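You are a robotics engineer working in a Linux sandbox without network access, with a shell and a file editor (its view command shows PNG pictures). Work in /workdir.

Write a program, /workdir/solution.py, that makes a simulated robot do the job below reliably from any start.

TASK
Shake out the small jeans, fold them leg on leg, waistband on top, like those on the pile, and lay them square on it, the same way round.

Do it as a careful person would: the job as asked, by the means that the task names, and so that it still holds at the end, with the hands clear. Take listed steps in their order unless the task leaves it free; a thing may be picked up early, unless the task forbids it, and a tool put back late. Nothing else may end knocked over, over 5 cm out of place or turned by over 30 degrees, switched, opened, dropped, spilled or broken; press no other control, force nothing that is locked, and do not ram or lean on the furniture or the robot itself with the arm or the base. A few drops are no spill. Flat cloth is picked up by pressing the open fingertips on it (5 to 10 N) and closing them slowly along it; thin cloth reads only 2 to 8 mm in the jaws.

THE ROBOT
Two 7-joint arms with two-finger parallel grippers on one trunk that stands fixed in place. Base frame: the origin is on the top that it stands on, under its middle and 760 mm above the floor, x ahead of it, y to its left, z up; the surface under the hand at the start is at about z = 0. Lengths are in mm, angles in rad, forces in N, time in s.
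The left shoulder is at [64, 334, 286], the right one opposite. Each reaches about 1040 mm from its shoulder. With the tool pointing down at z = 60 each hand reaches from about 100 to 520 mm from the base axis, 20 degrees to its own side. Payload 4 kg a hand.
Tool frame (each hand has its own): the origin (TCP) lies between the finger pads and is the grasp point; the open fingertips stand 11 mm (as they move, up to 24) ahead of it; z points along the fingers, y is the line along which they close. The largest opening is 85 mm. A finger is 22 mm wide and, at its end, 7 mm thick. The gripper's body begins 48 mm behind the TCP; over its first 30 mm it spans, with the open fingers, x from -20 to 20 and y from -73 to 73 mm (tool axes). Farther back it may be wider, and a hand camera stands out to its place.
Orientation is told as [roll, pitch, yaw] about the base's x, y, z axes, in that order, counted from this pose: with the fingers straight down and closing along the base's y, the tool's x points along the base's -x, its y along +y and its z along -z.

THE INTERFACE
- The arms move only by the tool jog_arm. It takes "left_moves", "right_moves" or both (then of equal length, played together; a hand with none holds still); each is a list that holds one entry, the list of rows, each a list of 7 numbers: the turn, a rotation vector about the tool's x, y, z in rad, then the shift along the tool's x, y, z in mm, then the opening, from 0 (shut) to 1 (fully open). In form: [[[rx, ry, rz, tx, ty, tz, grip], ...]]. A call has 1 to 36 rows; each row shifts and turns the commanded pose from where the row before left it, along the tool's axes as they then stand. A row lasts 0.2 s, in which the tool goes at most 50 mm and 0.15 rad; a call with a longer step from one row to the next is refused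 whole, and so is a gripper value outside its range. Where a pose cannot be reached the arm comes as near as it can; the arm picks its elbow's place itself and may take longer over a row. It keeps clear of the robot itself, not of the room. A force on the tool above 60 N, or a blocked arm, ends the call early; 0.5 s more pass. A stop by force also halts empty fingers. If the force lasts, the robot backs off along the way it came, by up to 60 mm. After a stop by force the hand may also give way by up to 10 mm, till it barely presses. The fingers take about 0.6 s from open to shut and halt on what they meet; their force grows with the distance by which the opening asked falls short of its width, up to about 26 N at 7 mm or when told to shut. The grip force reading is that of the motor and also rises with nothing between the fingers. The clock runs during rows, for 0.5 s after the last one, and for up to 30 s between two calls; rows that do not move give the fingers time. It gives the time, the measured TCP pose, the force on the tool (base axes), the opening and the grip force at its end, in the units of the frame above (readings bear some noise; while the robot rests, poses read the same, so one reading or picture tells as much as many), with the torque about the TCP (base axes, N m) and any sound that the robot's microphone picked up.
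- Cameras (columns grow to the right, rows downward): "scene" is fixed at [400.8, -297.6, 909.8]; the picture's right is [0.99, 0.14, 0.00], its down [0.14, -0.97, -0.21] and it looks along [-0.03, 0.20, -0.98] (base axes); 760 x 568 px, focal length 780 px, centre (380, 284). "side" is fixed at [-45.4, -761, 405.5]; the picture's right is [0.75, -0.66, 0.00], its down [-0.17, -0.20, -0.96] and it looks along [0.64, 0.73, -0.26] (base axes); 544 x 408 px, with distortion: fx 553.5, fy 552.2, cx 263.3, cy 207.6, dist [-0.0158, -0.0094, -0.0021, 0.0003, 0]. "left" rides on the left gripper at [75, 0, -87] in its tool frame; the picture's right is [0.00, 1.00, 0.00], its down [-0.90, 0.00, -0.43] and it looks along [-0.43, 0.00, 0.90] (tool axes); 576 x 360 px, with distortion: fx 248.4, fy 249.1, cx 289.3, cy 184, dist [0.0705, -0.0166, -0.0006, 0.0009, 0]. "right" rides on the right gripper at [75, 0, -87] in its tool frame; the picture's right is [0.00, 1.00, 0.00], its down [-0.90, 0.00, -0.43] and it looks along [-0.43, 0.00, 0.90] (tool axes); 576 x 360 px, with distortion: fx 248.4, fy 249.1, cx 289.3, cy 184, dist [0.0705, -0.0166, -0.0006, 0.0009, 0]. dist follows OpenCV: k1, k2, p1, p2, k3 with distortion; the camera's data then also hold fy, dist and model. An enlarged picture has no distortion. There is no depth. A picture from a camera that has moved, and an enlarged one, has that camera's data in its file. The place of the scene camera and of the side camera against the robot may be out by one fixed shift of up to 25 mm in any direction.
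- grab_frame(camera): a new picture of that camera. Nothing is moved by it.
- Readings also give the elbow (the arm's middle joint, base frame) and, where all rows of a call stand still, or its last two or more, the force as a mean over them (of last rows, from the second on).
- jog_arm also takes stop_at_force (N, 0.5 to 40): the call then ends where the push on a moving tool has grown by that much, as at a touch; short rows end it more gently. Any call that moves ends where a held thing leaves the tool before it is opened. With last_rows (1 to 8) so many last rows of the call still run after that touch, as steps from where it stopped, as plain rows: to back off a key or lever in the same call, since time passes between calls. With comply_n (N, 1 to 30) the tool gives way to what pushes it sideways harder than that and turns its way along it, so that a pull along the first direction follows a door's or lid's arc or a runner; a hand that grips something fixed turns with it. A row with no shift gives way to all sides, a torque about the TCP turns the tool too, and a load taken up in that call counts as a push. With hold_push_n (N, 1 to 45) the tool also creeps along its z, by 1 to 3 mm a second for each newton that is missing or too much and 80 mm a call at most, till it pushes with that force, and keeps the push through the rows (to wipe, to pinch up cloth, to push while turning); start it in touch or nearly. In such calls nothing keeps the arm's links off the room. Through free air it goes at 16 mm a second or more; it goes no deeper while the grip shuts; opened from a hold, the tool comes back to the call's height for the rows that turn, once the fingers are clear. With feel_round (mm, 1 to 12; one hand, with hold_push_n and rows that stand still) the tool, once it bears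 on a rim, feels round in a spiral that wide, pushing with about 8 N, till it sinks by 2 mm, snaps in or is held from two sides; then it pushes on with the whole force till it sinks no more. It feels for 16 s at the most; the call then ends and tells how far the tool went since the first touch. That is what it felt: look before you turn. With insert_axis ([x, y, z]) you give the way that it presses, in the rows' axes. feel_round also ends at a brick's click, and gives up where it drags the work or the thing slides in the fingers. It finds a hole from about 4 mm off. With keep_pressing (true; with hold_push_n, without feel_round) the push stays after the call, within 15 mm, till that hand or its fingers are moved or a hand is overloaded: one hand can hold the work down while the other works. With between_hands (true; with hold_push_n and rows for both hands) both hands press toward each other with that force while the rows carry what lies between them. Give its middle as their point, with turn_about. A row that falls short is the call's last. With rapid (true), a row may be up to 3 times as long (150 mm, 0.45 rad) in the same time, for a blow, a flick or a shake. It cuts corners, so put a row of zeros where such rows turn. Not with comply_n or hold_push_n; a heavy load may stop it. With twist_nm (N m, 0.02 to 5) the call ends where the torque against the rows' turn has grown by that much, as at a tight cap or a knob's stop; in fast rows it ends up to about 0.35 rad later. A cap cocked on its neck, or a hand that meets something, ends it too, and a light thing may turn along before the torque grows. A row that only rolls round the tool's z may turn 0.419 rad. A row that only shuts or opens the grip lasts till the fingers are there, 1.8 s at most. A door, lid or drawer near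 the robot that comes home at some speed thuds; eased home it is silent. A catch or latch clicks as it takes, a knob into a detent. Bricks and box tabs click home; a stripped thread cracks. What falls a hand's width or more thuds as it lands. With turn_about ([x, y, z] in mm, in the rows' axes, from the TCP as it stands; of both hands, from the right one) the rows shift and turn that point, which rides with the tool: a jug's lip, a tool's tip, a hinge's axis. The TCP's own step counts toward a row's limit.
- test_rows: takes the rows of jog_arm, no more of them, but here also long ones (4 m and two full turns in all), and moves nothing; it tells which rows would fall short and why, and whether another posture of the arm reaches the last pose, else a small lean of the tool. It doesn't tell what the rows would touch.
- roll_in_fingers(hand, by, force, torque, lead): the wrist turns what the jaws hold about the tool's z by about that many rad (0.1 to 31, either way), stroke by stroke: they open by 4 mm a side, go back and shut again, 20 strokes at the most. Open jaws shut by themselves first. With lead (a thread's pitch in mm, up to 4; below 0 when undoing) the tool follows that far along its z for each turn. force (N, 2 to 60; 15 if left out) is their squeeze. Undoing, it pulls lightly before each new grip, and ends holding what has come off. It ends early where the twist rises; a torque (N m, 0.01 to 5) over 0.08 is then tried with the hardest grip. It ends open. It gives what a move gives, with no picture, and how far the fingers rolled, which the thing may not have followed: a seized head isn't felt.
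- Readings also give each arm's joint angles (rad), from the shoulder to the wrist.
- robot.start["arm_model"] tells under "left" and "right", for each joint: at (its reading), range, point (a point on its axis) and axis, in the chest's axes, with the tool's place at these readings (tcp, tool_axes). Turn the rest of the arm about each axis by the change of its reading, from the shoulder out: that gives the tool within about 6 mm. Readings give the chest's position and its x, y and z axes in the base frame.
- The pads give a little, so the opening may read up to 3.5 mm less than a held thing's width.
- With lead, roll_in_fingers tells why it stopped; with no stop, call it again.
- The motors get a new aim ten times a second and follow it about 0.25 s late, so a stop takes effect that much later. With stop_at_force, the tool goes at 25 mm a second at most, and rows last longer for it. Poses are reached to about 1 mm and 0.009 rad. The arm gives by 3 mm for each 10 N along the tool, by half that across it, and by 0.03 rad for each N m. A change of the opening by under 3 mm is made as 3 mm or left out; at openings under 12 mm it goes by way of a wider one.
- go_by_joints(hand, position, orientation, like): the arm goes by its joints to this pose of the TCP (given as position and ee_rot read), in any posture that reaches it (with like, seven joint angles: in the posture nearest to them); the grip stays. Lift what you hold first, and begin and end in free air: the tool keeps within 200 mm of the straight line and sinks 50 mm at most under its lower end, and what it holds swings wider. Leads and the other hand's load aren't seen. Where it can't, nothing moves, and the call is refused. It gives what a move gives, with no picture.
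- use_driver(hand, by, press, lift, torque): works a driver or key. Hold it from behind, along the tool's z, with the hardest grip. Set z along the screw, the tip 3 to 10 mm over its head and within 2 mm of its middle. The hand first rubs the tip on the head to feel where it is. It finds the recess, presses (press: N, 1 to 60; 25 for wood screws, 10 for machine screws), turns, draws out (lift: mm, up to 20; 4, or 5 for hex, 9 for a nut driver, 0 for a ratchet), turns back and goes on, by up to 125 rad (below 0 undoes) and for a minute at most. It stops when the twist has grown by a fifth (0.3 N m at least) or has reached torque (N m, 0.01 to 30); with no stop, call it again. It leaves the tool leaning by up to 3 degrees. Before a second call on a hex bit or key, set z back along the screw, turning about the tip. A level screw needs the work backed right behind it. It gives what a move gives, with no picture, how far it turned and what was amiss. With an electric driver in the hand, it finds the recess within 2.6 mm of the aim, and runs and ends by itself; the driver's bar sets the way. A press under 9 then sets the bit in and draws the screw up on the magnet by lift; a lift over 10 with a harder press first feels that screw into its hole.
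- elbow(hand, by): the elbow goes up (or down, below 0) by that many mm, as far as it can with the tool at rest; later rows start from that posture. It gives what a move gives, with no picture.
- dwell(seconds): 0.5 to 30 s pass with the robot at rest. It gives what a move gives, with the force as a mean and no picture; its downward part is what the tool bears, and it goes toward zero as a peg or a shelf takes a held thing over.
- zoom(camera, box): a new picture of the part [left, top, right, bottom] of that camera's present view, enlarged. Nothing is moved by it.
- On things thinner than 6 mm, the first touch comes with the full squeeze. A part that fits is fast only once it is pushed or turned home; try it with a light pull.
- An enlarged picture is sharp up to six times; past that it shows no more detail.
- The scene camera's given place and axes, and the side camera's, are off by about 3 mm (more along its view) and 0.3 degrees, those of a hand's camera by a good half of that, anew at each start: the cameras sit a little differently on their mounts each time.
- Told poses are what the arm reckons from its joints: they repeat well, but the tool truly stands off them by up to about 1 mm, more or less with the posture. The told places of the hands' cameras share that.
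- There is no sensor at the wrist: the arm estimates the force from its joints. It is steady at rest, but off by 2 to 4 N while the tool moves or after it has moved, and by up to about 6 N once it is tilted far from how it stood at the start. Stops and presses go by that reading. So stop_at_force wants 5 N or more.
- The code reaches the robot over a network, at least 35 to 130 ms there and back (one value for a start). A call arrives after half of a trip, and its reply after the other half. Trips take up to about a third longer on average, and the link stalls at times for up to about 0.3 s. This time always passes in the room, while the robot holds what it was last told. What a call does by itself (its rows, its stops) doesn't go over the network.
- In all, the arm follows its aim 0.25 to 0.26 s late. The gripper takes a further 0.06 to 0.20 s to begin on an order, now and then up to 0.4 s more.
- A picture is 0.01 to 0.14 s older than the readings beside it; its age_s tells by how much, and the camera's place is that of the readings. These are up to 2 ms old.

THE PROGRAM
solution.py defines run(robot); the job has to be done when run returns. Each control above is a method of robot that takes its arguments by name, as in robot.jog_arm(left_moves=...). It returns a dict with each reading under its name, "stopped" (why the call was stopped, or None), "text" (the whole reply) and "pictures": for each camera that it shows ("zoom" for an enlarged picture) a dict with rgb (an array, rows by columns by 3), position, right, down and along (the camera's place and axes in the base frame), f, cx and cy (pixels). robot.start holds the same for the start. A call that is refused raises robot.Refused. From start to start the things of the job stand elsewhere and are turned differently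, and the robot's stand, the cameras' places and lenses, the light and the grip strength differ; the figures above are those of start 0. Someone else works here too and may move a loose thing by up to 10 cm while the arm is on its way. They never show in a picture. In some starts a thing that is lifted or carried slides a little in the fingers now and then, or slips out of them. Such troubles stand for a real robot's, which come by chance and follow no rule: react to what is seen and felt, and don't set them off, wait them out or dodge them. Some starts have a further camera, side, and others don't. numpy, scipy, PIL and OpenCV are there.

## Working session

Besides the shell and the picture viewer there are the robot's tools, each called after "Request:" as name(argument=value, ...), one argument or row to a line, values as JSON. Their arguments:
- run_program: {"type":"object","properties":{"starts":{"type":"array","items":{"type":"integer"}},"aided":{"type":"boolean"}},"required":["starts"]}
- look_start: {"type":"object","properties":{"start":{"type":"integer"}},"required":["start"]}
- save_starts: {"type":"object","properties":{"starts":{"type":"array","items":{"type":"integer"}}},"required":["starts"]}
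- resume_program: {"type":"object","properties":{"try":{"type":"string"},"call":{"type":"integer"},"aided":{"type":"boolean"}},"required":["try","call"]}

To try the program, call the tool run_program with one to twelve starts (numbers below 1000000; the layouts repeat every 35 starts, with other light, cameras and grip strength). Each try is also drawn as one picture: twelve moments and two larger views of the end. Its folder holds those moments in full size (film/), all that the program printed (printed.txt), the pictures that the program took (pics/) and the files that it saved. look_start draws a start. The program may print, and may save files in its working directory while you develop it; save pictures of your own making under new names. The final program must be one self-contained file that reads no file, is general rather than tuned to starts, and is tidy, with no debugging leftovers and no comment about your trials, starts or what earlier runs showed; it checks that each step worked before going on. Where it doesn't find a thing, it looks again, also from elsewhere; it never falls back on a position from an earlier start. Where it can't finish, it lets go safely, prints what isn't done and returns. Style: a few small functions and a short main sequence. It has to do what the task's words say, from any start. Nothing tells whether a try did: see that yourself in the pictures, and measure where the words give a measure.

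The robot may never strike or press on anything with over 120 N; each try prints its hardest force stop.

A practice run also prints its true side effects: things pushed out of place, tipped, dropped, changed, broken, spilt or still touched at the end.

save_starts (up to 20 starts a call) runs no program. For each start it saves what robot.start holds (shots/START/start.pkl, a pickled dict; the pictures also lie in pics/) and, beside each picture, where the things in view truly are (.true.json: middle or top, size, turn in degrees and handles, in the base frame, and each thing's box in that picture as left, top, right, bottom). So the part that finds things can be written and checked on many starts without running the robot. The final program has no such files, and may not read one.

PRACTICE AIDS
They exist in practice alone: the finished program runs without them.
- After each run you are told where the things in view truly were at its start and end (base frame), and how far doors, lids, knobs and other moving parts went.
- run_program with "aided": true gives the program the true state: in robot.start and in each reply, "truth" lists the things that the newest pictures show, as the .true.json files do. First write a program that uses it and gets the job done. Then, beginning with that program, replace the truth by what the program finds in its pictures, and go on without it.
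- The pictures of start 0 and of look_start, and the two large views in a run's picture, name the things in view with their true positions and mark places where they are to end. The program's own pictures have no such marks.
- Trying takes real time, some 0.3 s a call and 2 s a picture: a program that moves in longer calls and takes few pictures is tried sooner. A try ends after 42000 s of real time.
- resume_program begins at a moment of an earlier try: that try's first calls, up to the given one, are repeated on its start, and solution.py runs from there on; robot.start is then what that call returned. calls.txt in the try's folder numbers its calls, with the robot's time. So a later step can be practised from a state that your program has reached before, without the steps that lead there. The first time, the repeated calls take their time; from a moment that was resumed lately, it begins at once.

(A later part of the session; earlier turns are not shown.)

```bash
cd /workdir; cat tools/core.py
```

```text
from collections import namedtuple

import cv2
import numpy as np
from scipy.optimize import minimize
from scipy.spatial.transform import Rotation

HANDS = ('left', 'right')
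SIDE = {'left': 1, 'right': -1}
SHOULDER = {h: np.array([60., 330 * SIDE[h], 286]) for h in HANDS}
UPPER_ARM, FOREARM, TOOL = 421., 314., 309.
POSTS = np.array([[0, 0, 45, 2000], [60, 330, 52, 330], [60, -330, 52, 330]])  # x, y, radius, height
RADII = np.array([25, 45, 48, 30, 50, 48, 45, 45, 50, 50])  # balls along an arm, from the fingers on
DOWN = np.diag([-1., 1, -1])
UP = np.array([0, 0, 1.])
FULL = 85.
LEANS = np.array([(x, y) for x in np.arange(-10, 11) for y in np.arange(-10, 11) if np.hypot(x, y) < 10.5]) * .2

# A pose of a hand. yaw: heading of its camera side; lean: level vector toward which the fingers
# are tipped, by its length in rad; gap: opening in mm. None stands for "as before".
Pose = namedtuple('Pose', 'at yaw lean gap', defaults=(None,) * 4)


class Trouble(Exception):
    """A step did not work."""


# ---------------------------------------------------------------- geometry

def unit(angle):
    return np.stack([np.cos(angle), np.sin(angle)], -1)


def heading(v):
    return np.arctan2(v[..., 1], v[..., 0])


def wrap(angle):
    return (angle + np.pi) % (2 * np.pi) - np.pi


def norm(v):
    return np.linalg.norm(v, axis=-1, keepdims=True) + 1e-9


def dot(a, b):
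    return (a * b).sum(-1, keepdims=True)


def left_of(v):
    return np.stack([-v[..., 1], v[..., 0]], -1)


def raised(xy, z=0.):
    xy = np.asarray(xy, float)
    return np.concatenate([xy, np.broadcast_to(z, xy[..., :1].shape)], -1)


def tool_axes(yaw, lean):
    """The tool's x and z axes."""
    tilt = norm(lean)
    way, ahead = raised(lean / tilt), raised(unit(yaw))
    x = ahead + dot(ahead, way) * ((np.cos(tilt) - 1) * way + np.sin(tilt) * UP)
    return x, np.sin(tilt) * way - np.cos(tilt) * UP


def rotation(yaw, lean):
    x, z = tool_axes(yaw, lean)
    return Rotation.from_matrix(np.stack([x, np.cross(z, x), z], -1))


def outward(hand, at):
    return heading(np.asarray(at)[..., :2] - SHOULDER[hand][:2])


def unwound(hand, at, yaw):
    """The same yaw, counted so that the last joint stays within its range."""
    return outward(hand, at) + wrap(yaw - outward(hand, at))


# ---------------------------------------------------------------- arm model

def posture(hand, at, yaw, lean):
    """Balls that stand for the arm, and the summed squares of how far (mm) it is past its limits."""
    x, z = tool_axes(yaw, lean)
    wrist = at - TOOL * z
    far = norm(wrist - SHOULDER[hand])
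    way = (wrist - SHOULDER[hand]) / far
    side = np.cross(UP, way)
    off_axis = norm(side) * far
    side = side / norm(side)
    along = np.clip((far ** 2 + UPPER_ARM ** 2 - FOREARM ** 2) / (2 * far), -UPPER_ARM, UPPER_ARM)
    elbow = SHOULDER[hand] + along * way + np.sqrt(UPPER_ARM ** 2 - along ** 2) * np.cross(way, side)
    fore = (wrist - elbow) / norm(wrist - elbow)
    hinge = np.cross(fore, z)
    bend = np.arctan2(norm(hinge), dot(fore, z))
    roll = np.arctan2(norm(np.cross(side, hinge)), dot(side, hinge))
    spin = np.arctan2(norm(np.cross(np.cross(x, z), hinge)), dot(np.cross(x, z), hinge))
    at = at + 0 * z
    balls = np.stack([at - 10 * z, at - 75 * z, at - 150 * z, at - 87 * z + 75 * x, at - 210 * z + 20 * x, wrist,
                      wrist - 105 * fore, wrist - 210 * fore, elbow, (elbow + SHOULDER[hand]) / 2], -2)
    offset = balls[..., :7, None, :2] - POSTS[:, :2]
    above = np.maximum(balls[..., :7, None, 2] - POSTS[:, 3], 0)
    into_posts = RADII[:7, None] + POSTS[:, 2] + 10 - np.hypot(norm(offset)[..., 0], above)
    excess = np.concatenate([
        far - 700, 275 - far, 130 - off_axis, -wrist[..., :1], 300 * (bend - 1.85), 300 * (.4 - bend),
        300 * (roll - 2.1), 300 * (spin - 2.5), RADII[1:] + 15 - balls[..., 1:, 2], into_posts.max(-1)], -1)
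    return balls, (np.maximum(excess, 0) ** 2).sum(-1)


def crowding(one, other):
    """The same measure for two arms that come too near each other."""
    gaps = norm(one[..., :, None, :] - other[..., None, :, :])[..., 0] - RADII[:, None] - RADII
    return (np.maximum(25 - gaps, 0) ** 2).sum((-1, -2))


def settle_leans(at, yaw, wish, first, last):
    """Leans along both hands' paths: smooth, near those wished, reachable and clear of each other."""
    probes = np.concatenate([np.zeros((1, 4)), 1e-5 * np.eye(4)]).reshape(5, 2, 1, 2)
    weight = np.full(wish.shape, 60.)
    weight[:, -1] = np.where(last, 2e4, 60)[:, None]

    def strain(lean):
        arms = [posture(h, at[i], yaw[i], lean[..., i, :, :]) for i, h in enumerate(HANDS)]
        return arms[0][1] + arms[1][1] + crowding(arms[0][0], arms[1][0])

    def cost(flat):
        lean = flat.reshape(wish.shape)
        bad = strain(lean + probes)
        steps = np.diff(lean, axis=1, prepend=first[:, None])
        slope = (bad[1:] - bad[0]).reshape(2, 2, -1).transpose(0, 2, 1) / 1e-5
        slope += 2 * weight * (lean - wish) - 2 * 1500 * np.diff(steps, axis=1, append=0)
        return bad[0].sum() + (weight * (lean - wish) ** 2).sum() + 1500 * (steps ** 2).sum(), slope.ravel()

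    def refined(guess):
        fit = minimize(cost, guess.ravel(), jac=True, method='L-BFGS-B', options={'maxiter': 70, 'ftol': 1e-5})
        lean = fit.x.reshape(wish.shape)
        lean[last, -1] = wish[last, -1]
        return lean, np.sqrt(strain(lean).max())

    fade = np.linspace(1, 0, wish.shape[1] + 1)[1:, None]
    best = refined(wish + (first - wish[:, 0])[:, None] * fade)
    if best[1] < 12:
        return best
    guess = best[0].copy()
    for i in (0, 1, 0):
        other = posture(HANDS[1 - i], at[1 - i], yaw[1 - i], guess[1 - i])[0]
        balls, bad = posture(HANDS[i], at[i][:, None], yaw[i][:, None] + 0 * LEANS[:, 0], LEANS)
        off = LEANS - wish[i][:, None]
        guess[i] = cheapest_chain(bad + crowding(balls, other[:, None]) + (weight[i][:, None] * off ** 2).sum(-1), first[i])
    return min(best, refined(guess), key=lambda found: found[1])


def cheapest_chain(costs, first):
    """One of LEANS for each row of costs, so that costs and changes of lean are least in all."""
    change = 1500 * ((LEANS[:, None] - LEANS) ** 2).sum(-1)
    totals = [1500 * ((LEANS - first) ** 2).sum(-1) + costs[0]]
    for cost in costs[1:]:
        totals.append((totals[-1] + change).min(1) + cost)
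    chain = [totals[-1].argmin()]
    for total in totals[-2::-1]:
        chain.append((total + change[chain[-1]]).argmin())
    return LEANS[chain[::-1]]


def pinch_poses(spots):
    """Easiest poses with both fingertips on the table. spots: hand -> (place, line of closing)."""
    tilt, side = (grid.reshape(-1, 1) for grid in np.meshgrid(np.radians(np.arange(-48., 61, 3)), (1, -1)))
    poses, balls, cost = {}, [], 0
    for hand, (xy, across) in spots.items():
        ahead = side * left_of(across)
        yaw, lean = unwound(hand, xy, heading(ahead)), tilt * ahead
        arm, bad = posture(hand, np.array([[raised(xy, 25)], [raised(xy, 125)]]), yaw, lean)
        cost = np.add.outer(cost, bad.sum(0) + 60 * tilt[:, 0] ** 2 + 20 * (yaw - outward(hand, xy)) ** 2)
        poses[hand] = [Pose(xy, *pair) for pair in zip(yaw, lean)]
        balls.append(arm[0])
    if len(spots) == 2:
        cost = cost + 2 * crowding(balls[0][:, None], balls[1])
    return {hand: poses[hand][n] for hand, n in zip(spots, np.unravel_index(cost.argmin(), cost.shape))}


# ---------------------------------------------------------------- motion

class Arms:
    """Moves both hands along straight lines and keeps the latest readings."""

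    def __init__(self, robot):
        self.robot, self.now = robot, robot.start
        self.gap = {h: FULL for h in HANDS}

    def turn(self, hand):
        return Rotation.from_matrix(Rotation.from_euler('xyz', self.now[hand + '_ee_rot']).as_matrix() @ DOWN)

    def pose(self, hand):
        at = np.array(self.now[hand + '_position'])
        x, _, z = self.turn(hand).as_matrix().T
        lean = z[:2] / norm(z[:2]) * np.arccos(np.clip(-z[2], -1, 1))
        yaw = heading(Rotation.from_rotvec(raised(left_of(lean))).apply(x))
        q = self.now[hand + '_joint angles']
        rough = outward(hand, at) - SIDE[hand] * (q[6] + q[4] * np.cos(q[5]))
        return Pose(at, rough + wrap(yaw - rough), lean, self.gap[hand])

    def holds(self, hand):
        return self.gap[hand] < 15 and self.now[hand + '_grip_width'] > 1

    def note(self, tag):
        pass

    def play(self, paths, tag='', **options):
        """Runs paths (hand: list of poses, one a row)."""
        moves = {}
        for hand, path in paths.items():
            at, turn, moves[hand] = self.pose(hand).at, self.turn(hand), []
            for pose in path:
                then = rotation(pose.yaw, pose.lean)
                moves[hand].append([*(turn.inv() * then).as_rotvec().tolist(),
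                                    *turn.inv().apply(pose.at - at).tolist(), float(pose.gap / FULL)])
                at, turn = pose.at, then
        for start in range(0, len(path), 36):
            rows = {h + '_moves': [moves[h][start:start + 36]] for h in paths}
            self.now = self.robot.jog_arm(**rows, **options)
            self.gap.update({h: moves[h][:start + 36][-1][6] * FULL for h in paths})
            self.note(tag)
            if self.now['stopped'] or any('out of reach' in key for key in self.now):
                raise Trouble(self.now['stopped'] or 'a pose is out of reach')

    def plan(self, exact=False, **keys):
        """Close-set poses of both hands through their key poses."""
        first = [self.pose(h) for h in HANDS]
        lines = [[np.r_[p.at, p.yaw, p.lean, p.gap]] for p in first]
        for n in range(max(map(len, keys.values()))):
            for hand, line in zip(HANDS, lines):
                key = (keys.get(hand, [])[n:] or [Pose()])[0]
                before = np.split(line[-1], [3, 4, 6])
                line.append(np.concatenate([old if new is None else np.ravel(new) for old, new in zip(before, key)]))
        lines = np.array(lines)
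        steps = np.diff(lines, axis=1)
        size = np.maximum(norm(steps[..., :3])[..., 0] / 60, norm(steps[..., 3:6])[..., 0] / .25).max(0)
        counts = np.ceil(size + 1e-6).astype(int)
        fine = np.concatenate([lines[:, n, None] + steps[:, n, None] * np.arange(1, c + 1)[:, None] / c
                               for n, c in enumerate(counts)], 1)
        held = np.array([exact or h not in keys for h in HANDS])
        fine[..., 4:6], strain = settle_leans(fine[..., :3], fine[..., 3], fine[..., 4:6], lines[:, 0, 4:6], held)
        return np.concatenate([lines[:, :1], fine], 1), strain

    def move(self, speed=240, exact=False, tag='move', **keys):
        """Moves the hands through their key poses at up to speed mm/s."""
        for hand in keys:
            self.raise_elbow(hand)
        fine, self.strain = self.plan(exact, **keys)
        if self.strain > 45:
            raise Trouble('no clear way for the arms (%s %d)' % (tag, self.strain))
        steps = np.diff(fine, axis=1)
        turns = [(r[:-1].inv() * r[1:]).magnitude() for r in (rotation(f[:, 3], f[:, 4:6]) for f in fine)]
        rows = np.maximum(norm(steps[..., :3])[..., 0] / (speed / 5), np.array(turns) / max(.14, speed / 1750)).max(0)
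        clock = np.r_[0, np.cumsum(np.maximum(rows, np.abs(steps[..., 6]).max(0) / 25) + 1e-6)]
        ticks = np.linspace(0, clock[-1], int(np.ceil(clock[-1])) + 1)[1:]
        paths = {}
        for hand, line in zip(HANDS, fine):
            if hand in keys or np.abs(line - line[0]).max() > .06:
                table = np.stack([np.interp(ticks, clock, column) for column in line.T], 1)
                paths[hand] = [Pose(r[:3], r[3], r[4:6], r[6]) for r in table]
        self.play(paths, tag, rapid=speed > 245)

    def raise_elbow(self, hand):
        """Brings an elbow that has drifted aside back to where the arm model has it."""
        pose = self.pose(hand)
        expected = posture(hand, pose.at, pose.yaw, pose.lean)[0][8]
        sunk = expected[2] - self.now[hand + '_elbow'][2]
        if sunk > 25 and norm(expected - self.now[hand + '_elbow'])[0] > 150 and pose.at[2] > 90:
            self.now = self.robot.elbow(hand=hand, by=float(sunk))
            self.note('elbow %s %d' % (hand, sunk))

    def swing(self, hand, pose):
        """Goes to a pose by the joints, into the posture that the arm model expects."""
        way = outward(hand, pose.at)
        euler = Rotation.from_matrix(rotation(pose.yaw, pose.lean).as_matrix() @ DOWN).as_euler('xyz')
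        like = SIDE[hand] * np.array([-way, 0, 0, 0, 0, 0, way - pose.yaw]) + [0, 0, 0, 1.8, 0, 1, 0]
        self.now = self.robot.go_by_joints(hand=hand, position=pose.at.tolist(), orientation=euler.tolist(),
                                           like=like.tolist())
        self.note('swing')


# ---------------------------------------------------------------- vision

CELL, CORNER, SHAPE = 2., np.array([-100., -1100.]), (600, 1000)  # the map of the table
FINGERS = np.array([(0, 300), (140, 262), (170, 212), (207, 212), (203, 342), (373, 342), (369, 212),
                    (407, 212), (436, 262), (576, 300), (576, 360), (0, 360)])


def on_level(picture, pixels, z):
    """Where the rays through pixels meet the height z."""
    lens = np.array([[picture['f'], 0, picture['cx']], [0, picture.get('fy', picture['f']), picture['cy']], [0, 0, 1]])
    flat = cv2.undistortPoints(np.reshape(pixels, (-1, 1, 2)).astype(float), lens,
                               np.array(picture.get('dist', np.zeros(5)), float))[:, 0]
    rays = flat @ np.array([picture['right'], picture['down']]) + picture['along']
    eye = np.array(picture['position'])
    return eye[:2] + rays[:, :2] * (eye[2] - z) / np.maximum(-rays[:, 2:], .05)


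def blueness(picture):
    rgb = cv2.GaussianBlur(picture['rgb'].astype(np.float32), (0, 0), .8)
    return cv2.fillPoly((rgb[..., 2] - rgb[..., 0]) / (rgb.sum(-1) + 15), [FINGERS], -1)


def denim(picture):
    """Mask of the denim in a hand camera's picture."""
    blue = blueness(picture)
    smooth = cv2.blur(blue, (3, 3))
    core = (smooth > max(np.percentile(smooth, 99) - .085, .015)).astype(np.uint8)
    core = cv2.morphologyEx(core, cv2.MORPH_OPEN, np.ones((5, 5), np.uint8))
    core = cv2.morphologyEx(core, cv2.MORPH_CLOSE, np.ones((5, 5), np.uint8))
    return core | (cv2.dilate(core, np.ones((5, 5), np.uint8)) & (blue > -.08))


def paint(picture, mask, z, chart=None):
    """Adds a picture's mask, taken as lying at height z, to a map."""
    chart = np.zeros(SHAPE, np.uint8) if chart is None else chart
    big = cv2.resize(mask, None, fx=2, fy=2, interpolation=cv2.INTER_NEAREST)
    for outline in cv2.findContours(big, cv2.RETR_EXTERNAL, cv2.CHAIN_APPROX_NONE)[0]:
        cells = (on_level(picture, outline / 2 - .25, z) - CORNER) / CELL
        cv2.fillPoly(chart, [np.round(cells[:, ::-1]).astype(np.int32)], 1)
    return chart


def patches(chart, least=3000):
    """The connected patches of a map, each as an array of points, the largest first."""
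    count, labels, stats, _ = cv2.connectedComponentsWithStats(chart, connectivity=4)
    found = [np.argwhere(labels == n) * CELL + CORNER for n in range(1, count) if stats[n, 4] * CELL ** 2 > least]
    return sorted(found, key=len, reverse=True)


def leg_end(points, way):
    """Middle of the end of a band of cloth that runs along way, its direction there and its width."""
    for _ in range(3):
        s = points @ way - (points @ way).max()
        near = points[(s > -75) & (s < -35)].mean(0)
        behind = points[(s > -165) & (s < -125) & (norm(points - near)[:, 0] < 170)]
        if len(behind):
            way = (near - behind.mean(0)) / norm(near - behind.mean(0))
    s, t = (points - near) @ way, (points - near) @ left_of(way)
    end = s[np.abs(t) < 15].max()
    band = t[(np.abs(s - end + 30) < 8) & (np.abs(t) < 130)]
    return near + end * way + (band.max() + band.min()) / 2 * left_of(way), way, np.ptp(band)


def square_end(points, way):
    """The straight edge that ends a patch toward way: its outward normal, its right and left corner."""
    def length(normal):
        s = points @ normal
        return (s > s.max() - 22).sum() * (1 + normal @ way)

    points = points[points @ way > (points @ way).max() - 130]
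    normal = max(unit(heading(way) + np.radians(np.arange(-50, 51, 2))), key=length)
    corners = [points[np.argmax(points @ (1.3 * normal + side * left_of(normal)))] for side in (-1, 1)]
    return normal, corners[0], corners[1]
```

```bash
cd /workdir; cat tools/steps.py; cat solution.py; cat tools/dev.py
```

```text
from dev import *
NIL=(0,0); V=lambda *x:np.array(x,float)
Grip=namedtuple('Grip','width inset push onesided anchor')
def tip_reach(gap):
    return 11+57*(np.sqrt(1-(gap/114-.1045)**2)-.7675)
def look_pose(hand,xy,z=400):
    way=outward(hand,xy); far=norm(xy-SHOULDER[hand][:2])[0]-110; more=max(275-far,0)
    return Pose(raised(SHOULDER[hand][:2]+(far+.6*more)*unit(way),z),way,(.44-more/700)*unit(way),FULL)
def look(a,tag,z=400,**spots):
    a.move(480,True,'look',**{h:[look_pose(h,xy,z)] for h,xy in spots.items()})
    for h in spots:
        if abs(a.now[h+'_joint angles'][2])>.9:
            try: a.swing(h,look_pose(h,spots[h],z))
            except a.robot.Refused as e: log('refused',e)
    return a.pic(*spots,tag=tag)
def touch(a,spots,g,z):
    P={}
    for h,(xy,yaw,lean,_) in pinch_poses({h:(s[0]+g.inset*s[1],s[1]) for h,s in spots.items()}).items():
        t=norm(lean)[0]
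        d=tool_axes(yaw,lean)[1]
        P[h]=Pose(raised(xy,z+2+11*np.sin(t))-tip_reach(g.width)*d,yaw,lean,g.width)
    a.move(480,True,'over',**{h:[p._replace(at=p.at+100*UP)] for h,p in P.items()})
    a.move(240,True,'down',**{h:[p] for h,p in P.items()})
    a.play({h:[a.pose(h)]*4 for h in P},'press',hold_push_n=g.push)
def pinch(a,spots,g,z=4):
    """spots: hand -> (edge point, inward normal, lean wish, sides)"""
    touch(a,spots,g,z)
    n=int(np.ceil(g.width/7)); paths={}
    for h in spots:
        p=a.pose(h); way=raised(spots[h][1]); paths[h]=[]
        for k,gap in enumerate(np.linspace(g.width,0,n+1)[1:].tolist()+[0]*2):
            s=(g.width-max(gap,6))/2*g.onesided
            paths[h].append(p._replace(at=p.at+way*(s+.2*(k%2))+UP*(tip_reach(gap)-tip_reach(g.width)),gap=gap))
    a.play(paths,'close',hold_push_n=g.push)
def release(a,ways,gap=45):
    a.play({h:[a.pose(h)._replace(gap=gap)] for h in ways},'open')
    a.move(240,False,'off',**{h:[Pose(a.pose(h).at+raised(w,100))] for h,w in ways.items()})
def shake(a,hands,stroke,n=2):
    a.play({h:[a.pose(h)._replace(at=a.pose(h).at+k*np.array(stroke)) for k in [1,1,0,0]*n] for h in hands},'shake',rapid=True)
def trail(a,h,x,y):
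    s=SIDE[h]; p=a.pose(h); top=np.array([x,y,1060.]); o='left' if h=='right' else 'right'
    a.move(400,False,'lift',**{h:[Pose(p.at+200*UP*(p.at[2]<300)),Pose(top,outward(h,top),1.9*unit(outward(h,top)))],o:[Pose(),look_pose(o,(420,-s*330))]})
    a.play({h:[a.pose(h)]*3},'wait')
    a.move(200,False,'tail',**{h:[Pose(top+[0,s*110,-55]),Pose(top+[0,s*360,-270],0.,(1.1,0))],o:[Pose(),look_pose(o,(x+50,y-s*20))]})
def lay(a,xc,half,y0,y1,top,tag,yaw={'left':0.,'right':0.},shakes=0):
    X={h:xc+SIDE[h]*half for h in HANDS}
    yaw={h:yaw[h]+np.round(a.pose(h).yaw/np.pi)*np.pi for h in HANDS}
    a.move(350,False,'lift2',**{h:[Pose(a.pose(h).at+(150*UP if a.pose(h).at[2]<200 else 0)),Pose((X[h],max(y0-200,60),top+15),yaw[h],NIL)] for h in HANDS})
    if shakes: shake(a,HANDS,(0,-90,0),shakes)
    a.move(240,False,'start',**{h:[Pose((X[h],y0,top),None,NIL)] for h in HANDS})
    a.play({h:[a.pose(h)]*5 for h in HANDS},'wait')
    a.pic('side',tag=tag+' hang')
    a.move(220,False,'lay',**{h:[Pose((X[h],y0-120,top-90),None,NIL),Pose((X[h],y1+50,max(70,top-(y0-y1)+50))),Pose((X[h],y1,38))] for h in HANDS})
    release(a,{h:np.array([0,-20.]) for h in HANDS})
def slide(a,edge,by,g,pinched):
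    n=V(0,1)
    if pinched:
        pinch(a,{'right':(edge,n,0,(-1,))},g)
        a.move(160,False,'drag',right=[Pose(a.pose('right').at+V(0,-20,12)),Pose(a.pose('right').at+V(0,by,10))])
        release(a,{'right':V(0,-20)})
    else:
        touch(a,{'right':(edge+[0,30],V(1,0),0,(1,-1))},Grip(85,0,7,0,0),4)
        p=a.pose('right'); k=int(abs(by)/20)+1
        a.play({'right':[p._replace(at=p.at+V(0,by*(i+1)/k,0)) for i in range(k)]},'slide',hold_push_n=7)
        a.move(240,False,'off',right=[Pose(a.pose('right').at+100*UP)])
def fold(a,ends,g,tip):
    """ends: hand -> (from edge point, to edge point)"""
    N={h:(t-f)/norm(t-f) for h,(f,t) in ends.items()}
    pinch(a,{h:(ends[h][0],N[h],0,(1,-1)) for h in ends},g)
    K={}
    for h,(f,t) in ends.items():
        s=a.pose(h).at[:2]; e=t-g.anchor*N[h]; r=norm(e-s)[0]/2; z=24+.8*r
        K[h]=[Pose(raised(s+.7*r*N[h],z-10)),Pose(raised(e-.7*r*N[h],z),None,-tip*N[h]),Pose(raised(e,44))]
    a.move(160,False,'fold',**K); a.pic('left','right','scene',tag='folded held')
    release(a,{h:(15+60*tip)*N[h] for h in ends})
def deposit(a,waist,hem,u,C,e1,g,length,iron):
    """u: from hem to waist; the right hand takes the waist"""
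    e2=left_of(e1); W=lambda x,y,z:raised(C+x*e1+y*e2,z)
    pinch(a,{'right':(waist,-u,0,(-1,)),'left':(hem,u,0,(1,))},g,z=8)
    turn=wrap(heading(e1)-heading(u)); yaw={h:a.pose(h).yaw+turn for h in HANDS}
    mid=(waist+hem)/2; A=g.anchor; sw=400-A; sh=length-400-A; c=60
    cat=lambda s:(c*np.arcsinh(s/c),np.hypot(s,c)-c)
    (xw,zw),(xh,zh)=cat(sw),cat(sh)
    a.move(240,False,'raise',right=[Pose(raised(mid+230*u,200)),Pose(raised(mid+xw*u,zw+140))],left=[Pose(raised(mid-230*u,170)),Pose(raised(mid-xh*u,zh+140))])
    if not all(map(a.holds,HANDS)): raise Trouble('missed')
    half=(mid+C)/2; v=unit(heading(u)+turn/2)
    a.move(240,False,'carry',right=[Pose(raised(half+xw*v,zw+140),yaw['right']-turn/2,NIL),Pose(W(xw,-1,zw+115),yaw['right'],NIL)],left=[Pose(raised(half-xh*v,zh+140),yaw['left']-turn/2,NIL),Pose(W(-xh,20,zh+115),yaw['left'],NIL)])
    a.play({h:[a.pose(h)]*5 for h in HANDS},'wait'); a.pic('left','right','scene','side',tag='over pile')
    a.move(120,False,'lower',right=[Pose(W(xw,-1,zw+78)),Pose(W(175,-1,78+sw-132-15))],left=[Pose(W(-xh,20,zh+78)),Pose(W(-125,20,78+sh-132-8))])
    a.pic('side',tag='lowered')
    a.move(140,False,'hem in',left=[Pose(W(-132+length-540-A,34,105))])
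    a.pic('scene','side',tag='hem in')
    release(a,{'left':10*e1})
    a.move(400,False,'away',left=[look_pose('left',C+230*e2+130*e1,480)])
    a.pic('left','side',tag='hem released')
    a.move(140,False,'waist over',right=[Pose(W(110,-8,78+sw-132-20)),Pose(W(-132+A,-27,118))])
    a.pic('left','scene','side',tag='waist held')
    if iron:
        p=a.pose('right'); a.move(100,False,'put',right=[Pose(p.at-10*UP)])
        a.play({'right':[a.pose('right')]*3},'press',hold_push_n=4); p=a.pose('right')
        a.play({'right':[p._replace(at=p.at-raised(e1)*(k/2)+UP*(tip_reach(k)-tip_reach(0)),gap=k) for k in(20,35,50,65)]},'iron')
        a.move(240,False,'off',right=[Pose(a.pose('right').at+100*UP)])
    else: release(a,{'right':-10*e1})
import sys; sys.path.insert(0,'/workdir/tools')
from steps import *
import traceback
FIRM=Grip(50,35,7,0,45)
def cloth(pics,C,z=6):
    ch=None
    for p in pics: ch=paint(p,denim(p),z,ch)
    i,j=((C-CORNER)/CELL).astype(int); ch[max(i-85,0):i+85,j-62:j+90]=0
    return patches(ch)[0]
def zoom(a,cam,pic,P,r=90):
    from lib import project
    u=project(pic,raised(P,5)[None])[0]; k=r*pic['f']/np.linalg.norm(raised(P)-pic['position'])
    b=[int(max(u[0]-k*1.3,0)),int(max(u[1]-k,0)),int(min(u[0]+k*1.3,575)),int(min(u[1]+k,359))]
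    if b[2]-b[0]>20 and b[3]-b[1]>20: a.robot.zoom(camera=cam,box=b); a.n+=1
def take_tail(a,h,C,g):
    s=SIDE[h]
    for k in range(3):
        pic=a.pic(h,tag='tail'); e,way,w=leg_end(cloth(pic,C),V(0,s)); log('tail',e,way,w)
        back=a.pose(h)
        pinch(a,{h:(e,-way,0,(s,))},g)
        try: a.move(240,False,'test',**{h:[Pose(a.pose(h).at+50*UP)]})
        except Trouble: pass
        if a.holds(h): return
        a.move(400,True,'back',**{h:[back]})
    raise Trouble('no tail')
def job(a):
    v=variant('e9')%12; log('variant',v)
    t=a.T['jeans']; C=V(*a.T['pile1']['centre'][:2]); px,py=C
    a.swing('left',look_pose('left',C+[120,-30])); a.swing('right',look_pose('right',t['centre'][:2]))
    a.pic('left','right',tag='heap')
    c=V(*t['centre'][:2]); p=V(*t['own_corners'][0][:2]); u=(c-p)/norm(c-p)
    pinch(a,{'right':(p+[12,0],u,0,(-1,))},Grip(60,15,7,0,0),z=8)
    trail(a,'right',400,min(60,py-190))
    take_tail(a,'left',C,FIRM)
    xc=min(px+115,400)
    lay(a,min(px+85,370),135,py-105,max(py-770,-480),735,'hems',{'left':-1.9*(v%2),'right':0.})
    for k in range(1):
        pics=look(a,'open',left=(xc+40,py-270),right=(xc+40,py-620))
        n,r,l=square_end(cloth(pics,C),V(0,1)); t=left_of(n); w=norm(l-r)[0]; log('waist',n,r,l,w)
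        zoom(a,'left',pics[0],(l+r)/2,140)
        ins=38; r=r+ins*t; l=l-ins*t
        while r[0]>px+315: r=r+5*t
        pinch(a,{'left':(r,-n,0,(1,)),'right':(l,-n,0,(1,))},FIRM)
        half=norm(a.pose('left').at-a.pose('right').at)[0]/2+3
        y1=max(py-830,-515); y0=max(y1+715,min(py-20,380) if v//2%2 else 0*py-999)
        lay(a,xc,half,y0,y1,745 if y0>py-110 else 705,'waist',shakes=3)
    pics=look(a,'flat',left=(xc+40,y1+560),right=(xc+40,y1+150))
    if y1>py-810:
        n,r,l=square_end(cloth(pics,C),V(0,-1)); e=(r+l)/2
        slide(a,e,py-860-e[1],FIRM,v%2)
        pics=look(a,'slid',left=(xc+40,py-270),right=(xc+40,py-680))
    P=cloth(pics,C); n,r,l=square_end(P,V(0,-1)); m=(r+l)/2; t=left_of(n)
    far,near=[square_end(P[s*(P-m)@t>0],-n) for s in(1,-1)]
    log('flat',n,r,l,norm(r-l),'far',*far,'near',*near)
    zoom(a,'right',pics[1],m,140); zoom(a,'left',pics[0],far[1]); zoom(a,'left',pics[0],near[2])
    g=[Grip(44,5,7,1,3),Grip(44,12,7,1,12),Grip(36,22,7,1,20)][v%3]; log(g)
    fold(a,{'left':(near[2]+25*n,far[1]+25*n),'right':(r-25*n,l-25*n)},g,.8*(v//6))
    pics=look(a,'strip',left=(xc+100,py-270),right=(xc+100,py-680)); P=cloth(pics,C)
    waist,_,ww=leg_end(P,n); hem,_,hw=leg_end(P,-n); L=(waist-hem)@n; log('strip',waist,ww,hem,hw,L)
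    zoom(a,'right',pics[1],waist,120); zoom(a,'left',pics[0],hem,120)
    deposit(a,waist,hem,n,C,V(1,0),[Grip(50,35,8,0,45),Grip(64,42,8,0,55)][v//3%2],L,v//2%2)
    a.move(480,True,'look',right=[look_pose('right',(350,-200))])
    pic=look(a,'end',330,left=C+[40,0]); a.pic('right','scene','side',tag='end'); zoom(a,'left',pic[0],C,190)
def run(robot):
    a=Dev(robot)
    try: job(a)
    except Exception: log(traceback.format_exc()[-600:]); a.pic('left','right','scene','side',tag='failed')
"""development helpers"""
import sys,os,time; sys.path.insert(0,'/workdir/tools')
from core import *
import core
LOG=None
def log(*a):
    s=' '.join(str(np.round(x,1).tolist() if isinstance(x,(np.ndarray,float)) else x) for x in a).replace(', ',',')
    if LOG=='print': print(s)
    else: open('log.txt','a').write(s+'\n')
def variant(name):
    for i in range(1000):
        try: os.mkdir(f'/workdir/var/{name}_{i}'); return i
        except FileExistsError: pass
class Dev(Arms):
    def __init__(s,robot):
        super().__init__(robot); s.n=0; s.t0=time.time(); s.T={}; s.keep(robot.start); s.strain=0
    def keep(s,r):
        for t in r.get('truth') or []:
            if 'blue' in t['name']: s.T['jeans']=t
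            elif 'folded' in t['name']: s.T['pile%d'%(t['centre'][2]>25)]=t
    def note(s,tag):
        r=s.now; s.n+=1
        log(f"#{s.n} [{r['time_s']:.1f}/{time.time()-s.t0:.0f}] {tag} s{s.strain:.0f}",*[f"{h[0]}:{np.round(r[h+'_position']).astype(int).tolist()} w{r[h+'_grip_width']} F{np.round(r[h+'_wrist_force']).astype(int).tolist()} L{np.round(np.degrees(s.pose(h).lean)).astype(int).tolist()} q{np.round(r[h+'_joint angles'],1).tolist()}" for h in HANDS],(r['stopped'] or '')[:90],*[f'!!{k}:{v}' for k,v in r.items() if 'reach' in k or 'sound' in k or 'hear' in k])
    def pic(s,*cams,tag=''):
        out=[]
        for c in cams:
            if c not in s.robot.start['pictures']: continue
            r=s.robot.grab_frame(camera=c); s.n+=1; out.append(r['pictures'][c]); s.keep(r); log(f'#{s.n} pic {c} {tag}')
        t=s.T.get('jeans')
        if t: log('    T',str({k:v for k,v in t.items() if k not in('name','corners','box')}).replace('.0,',',').replace('.0]',']'))
        return out
```

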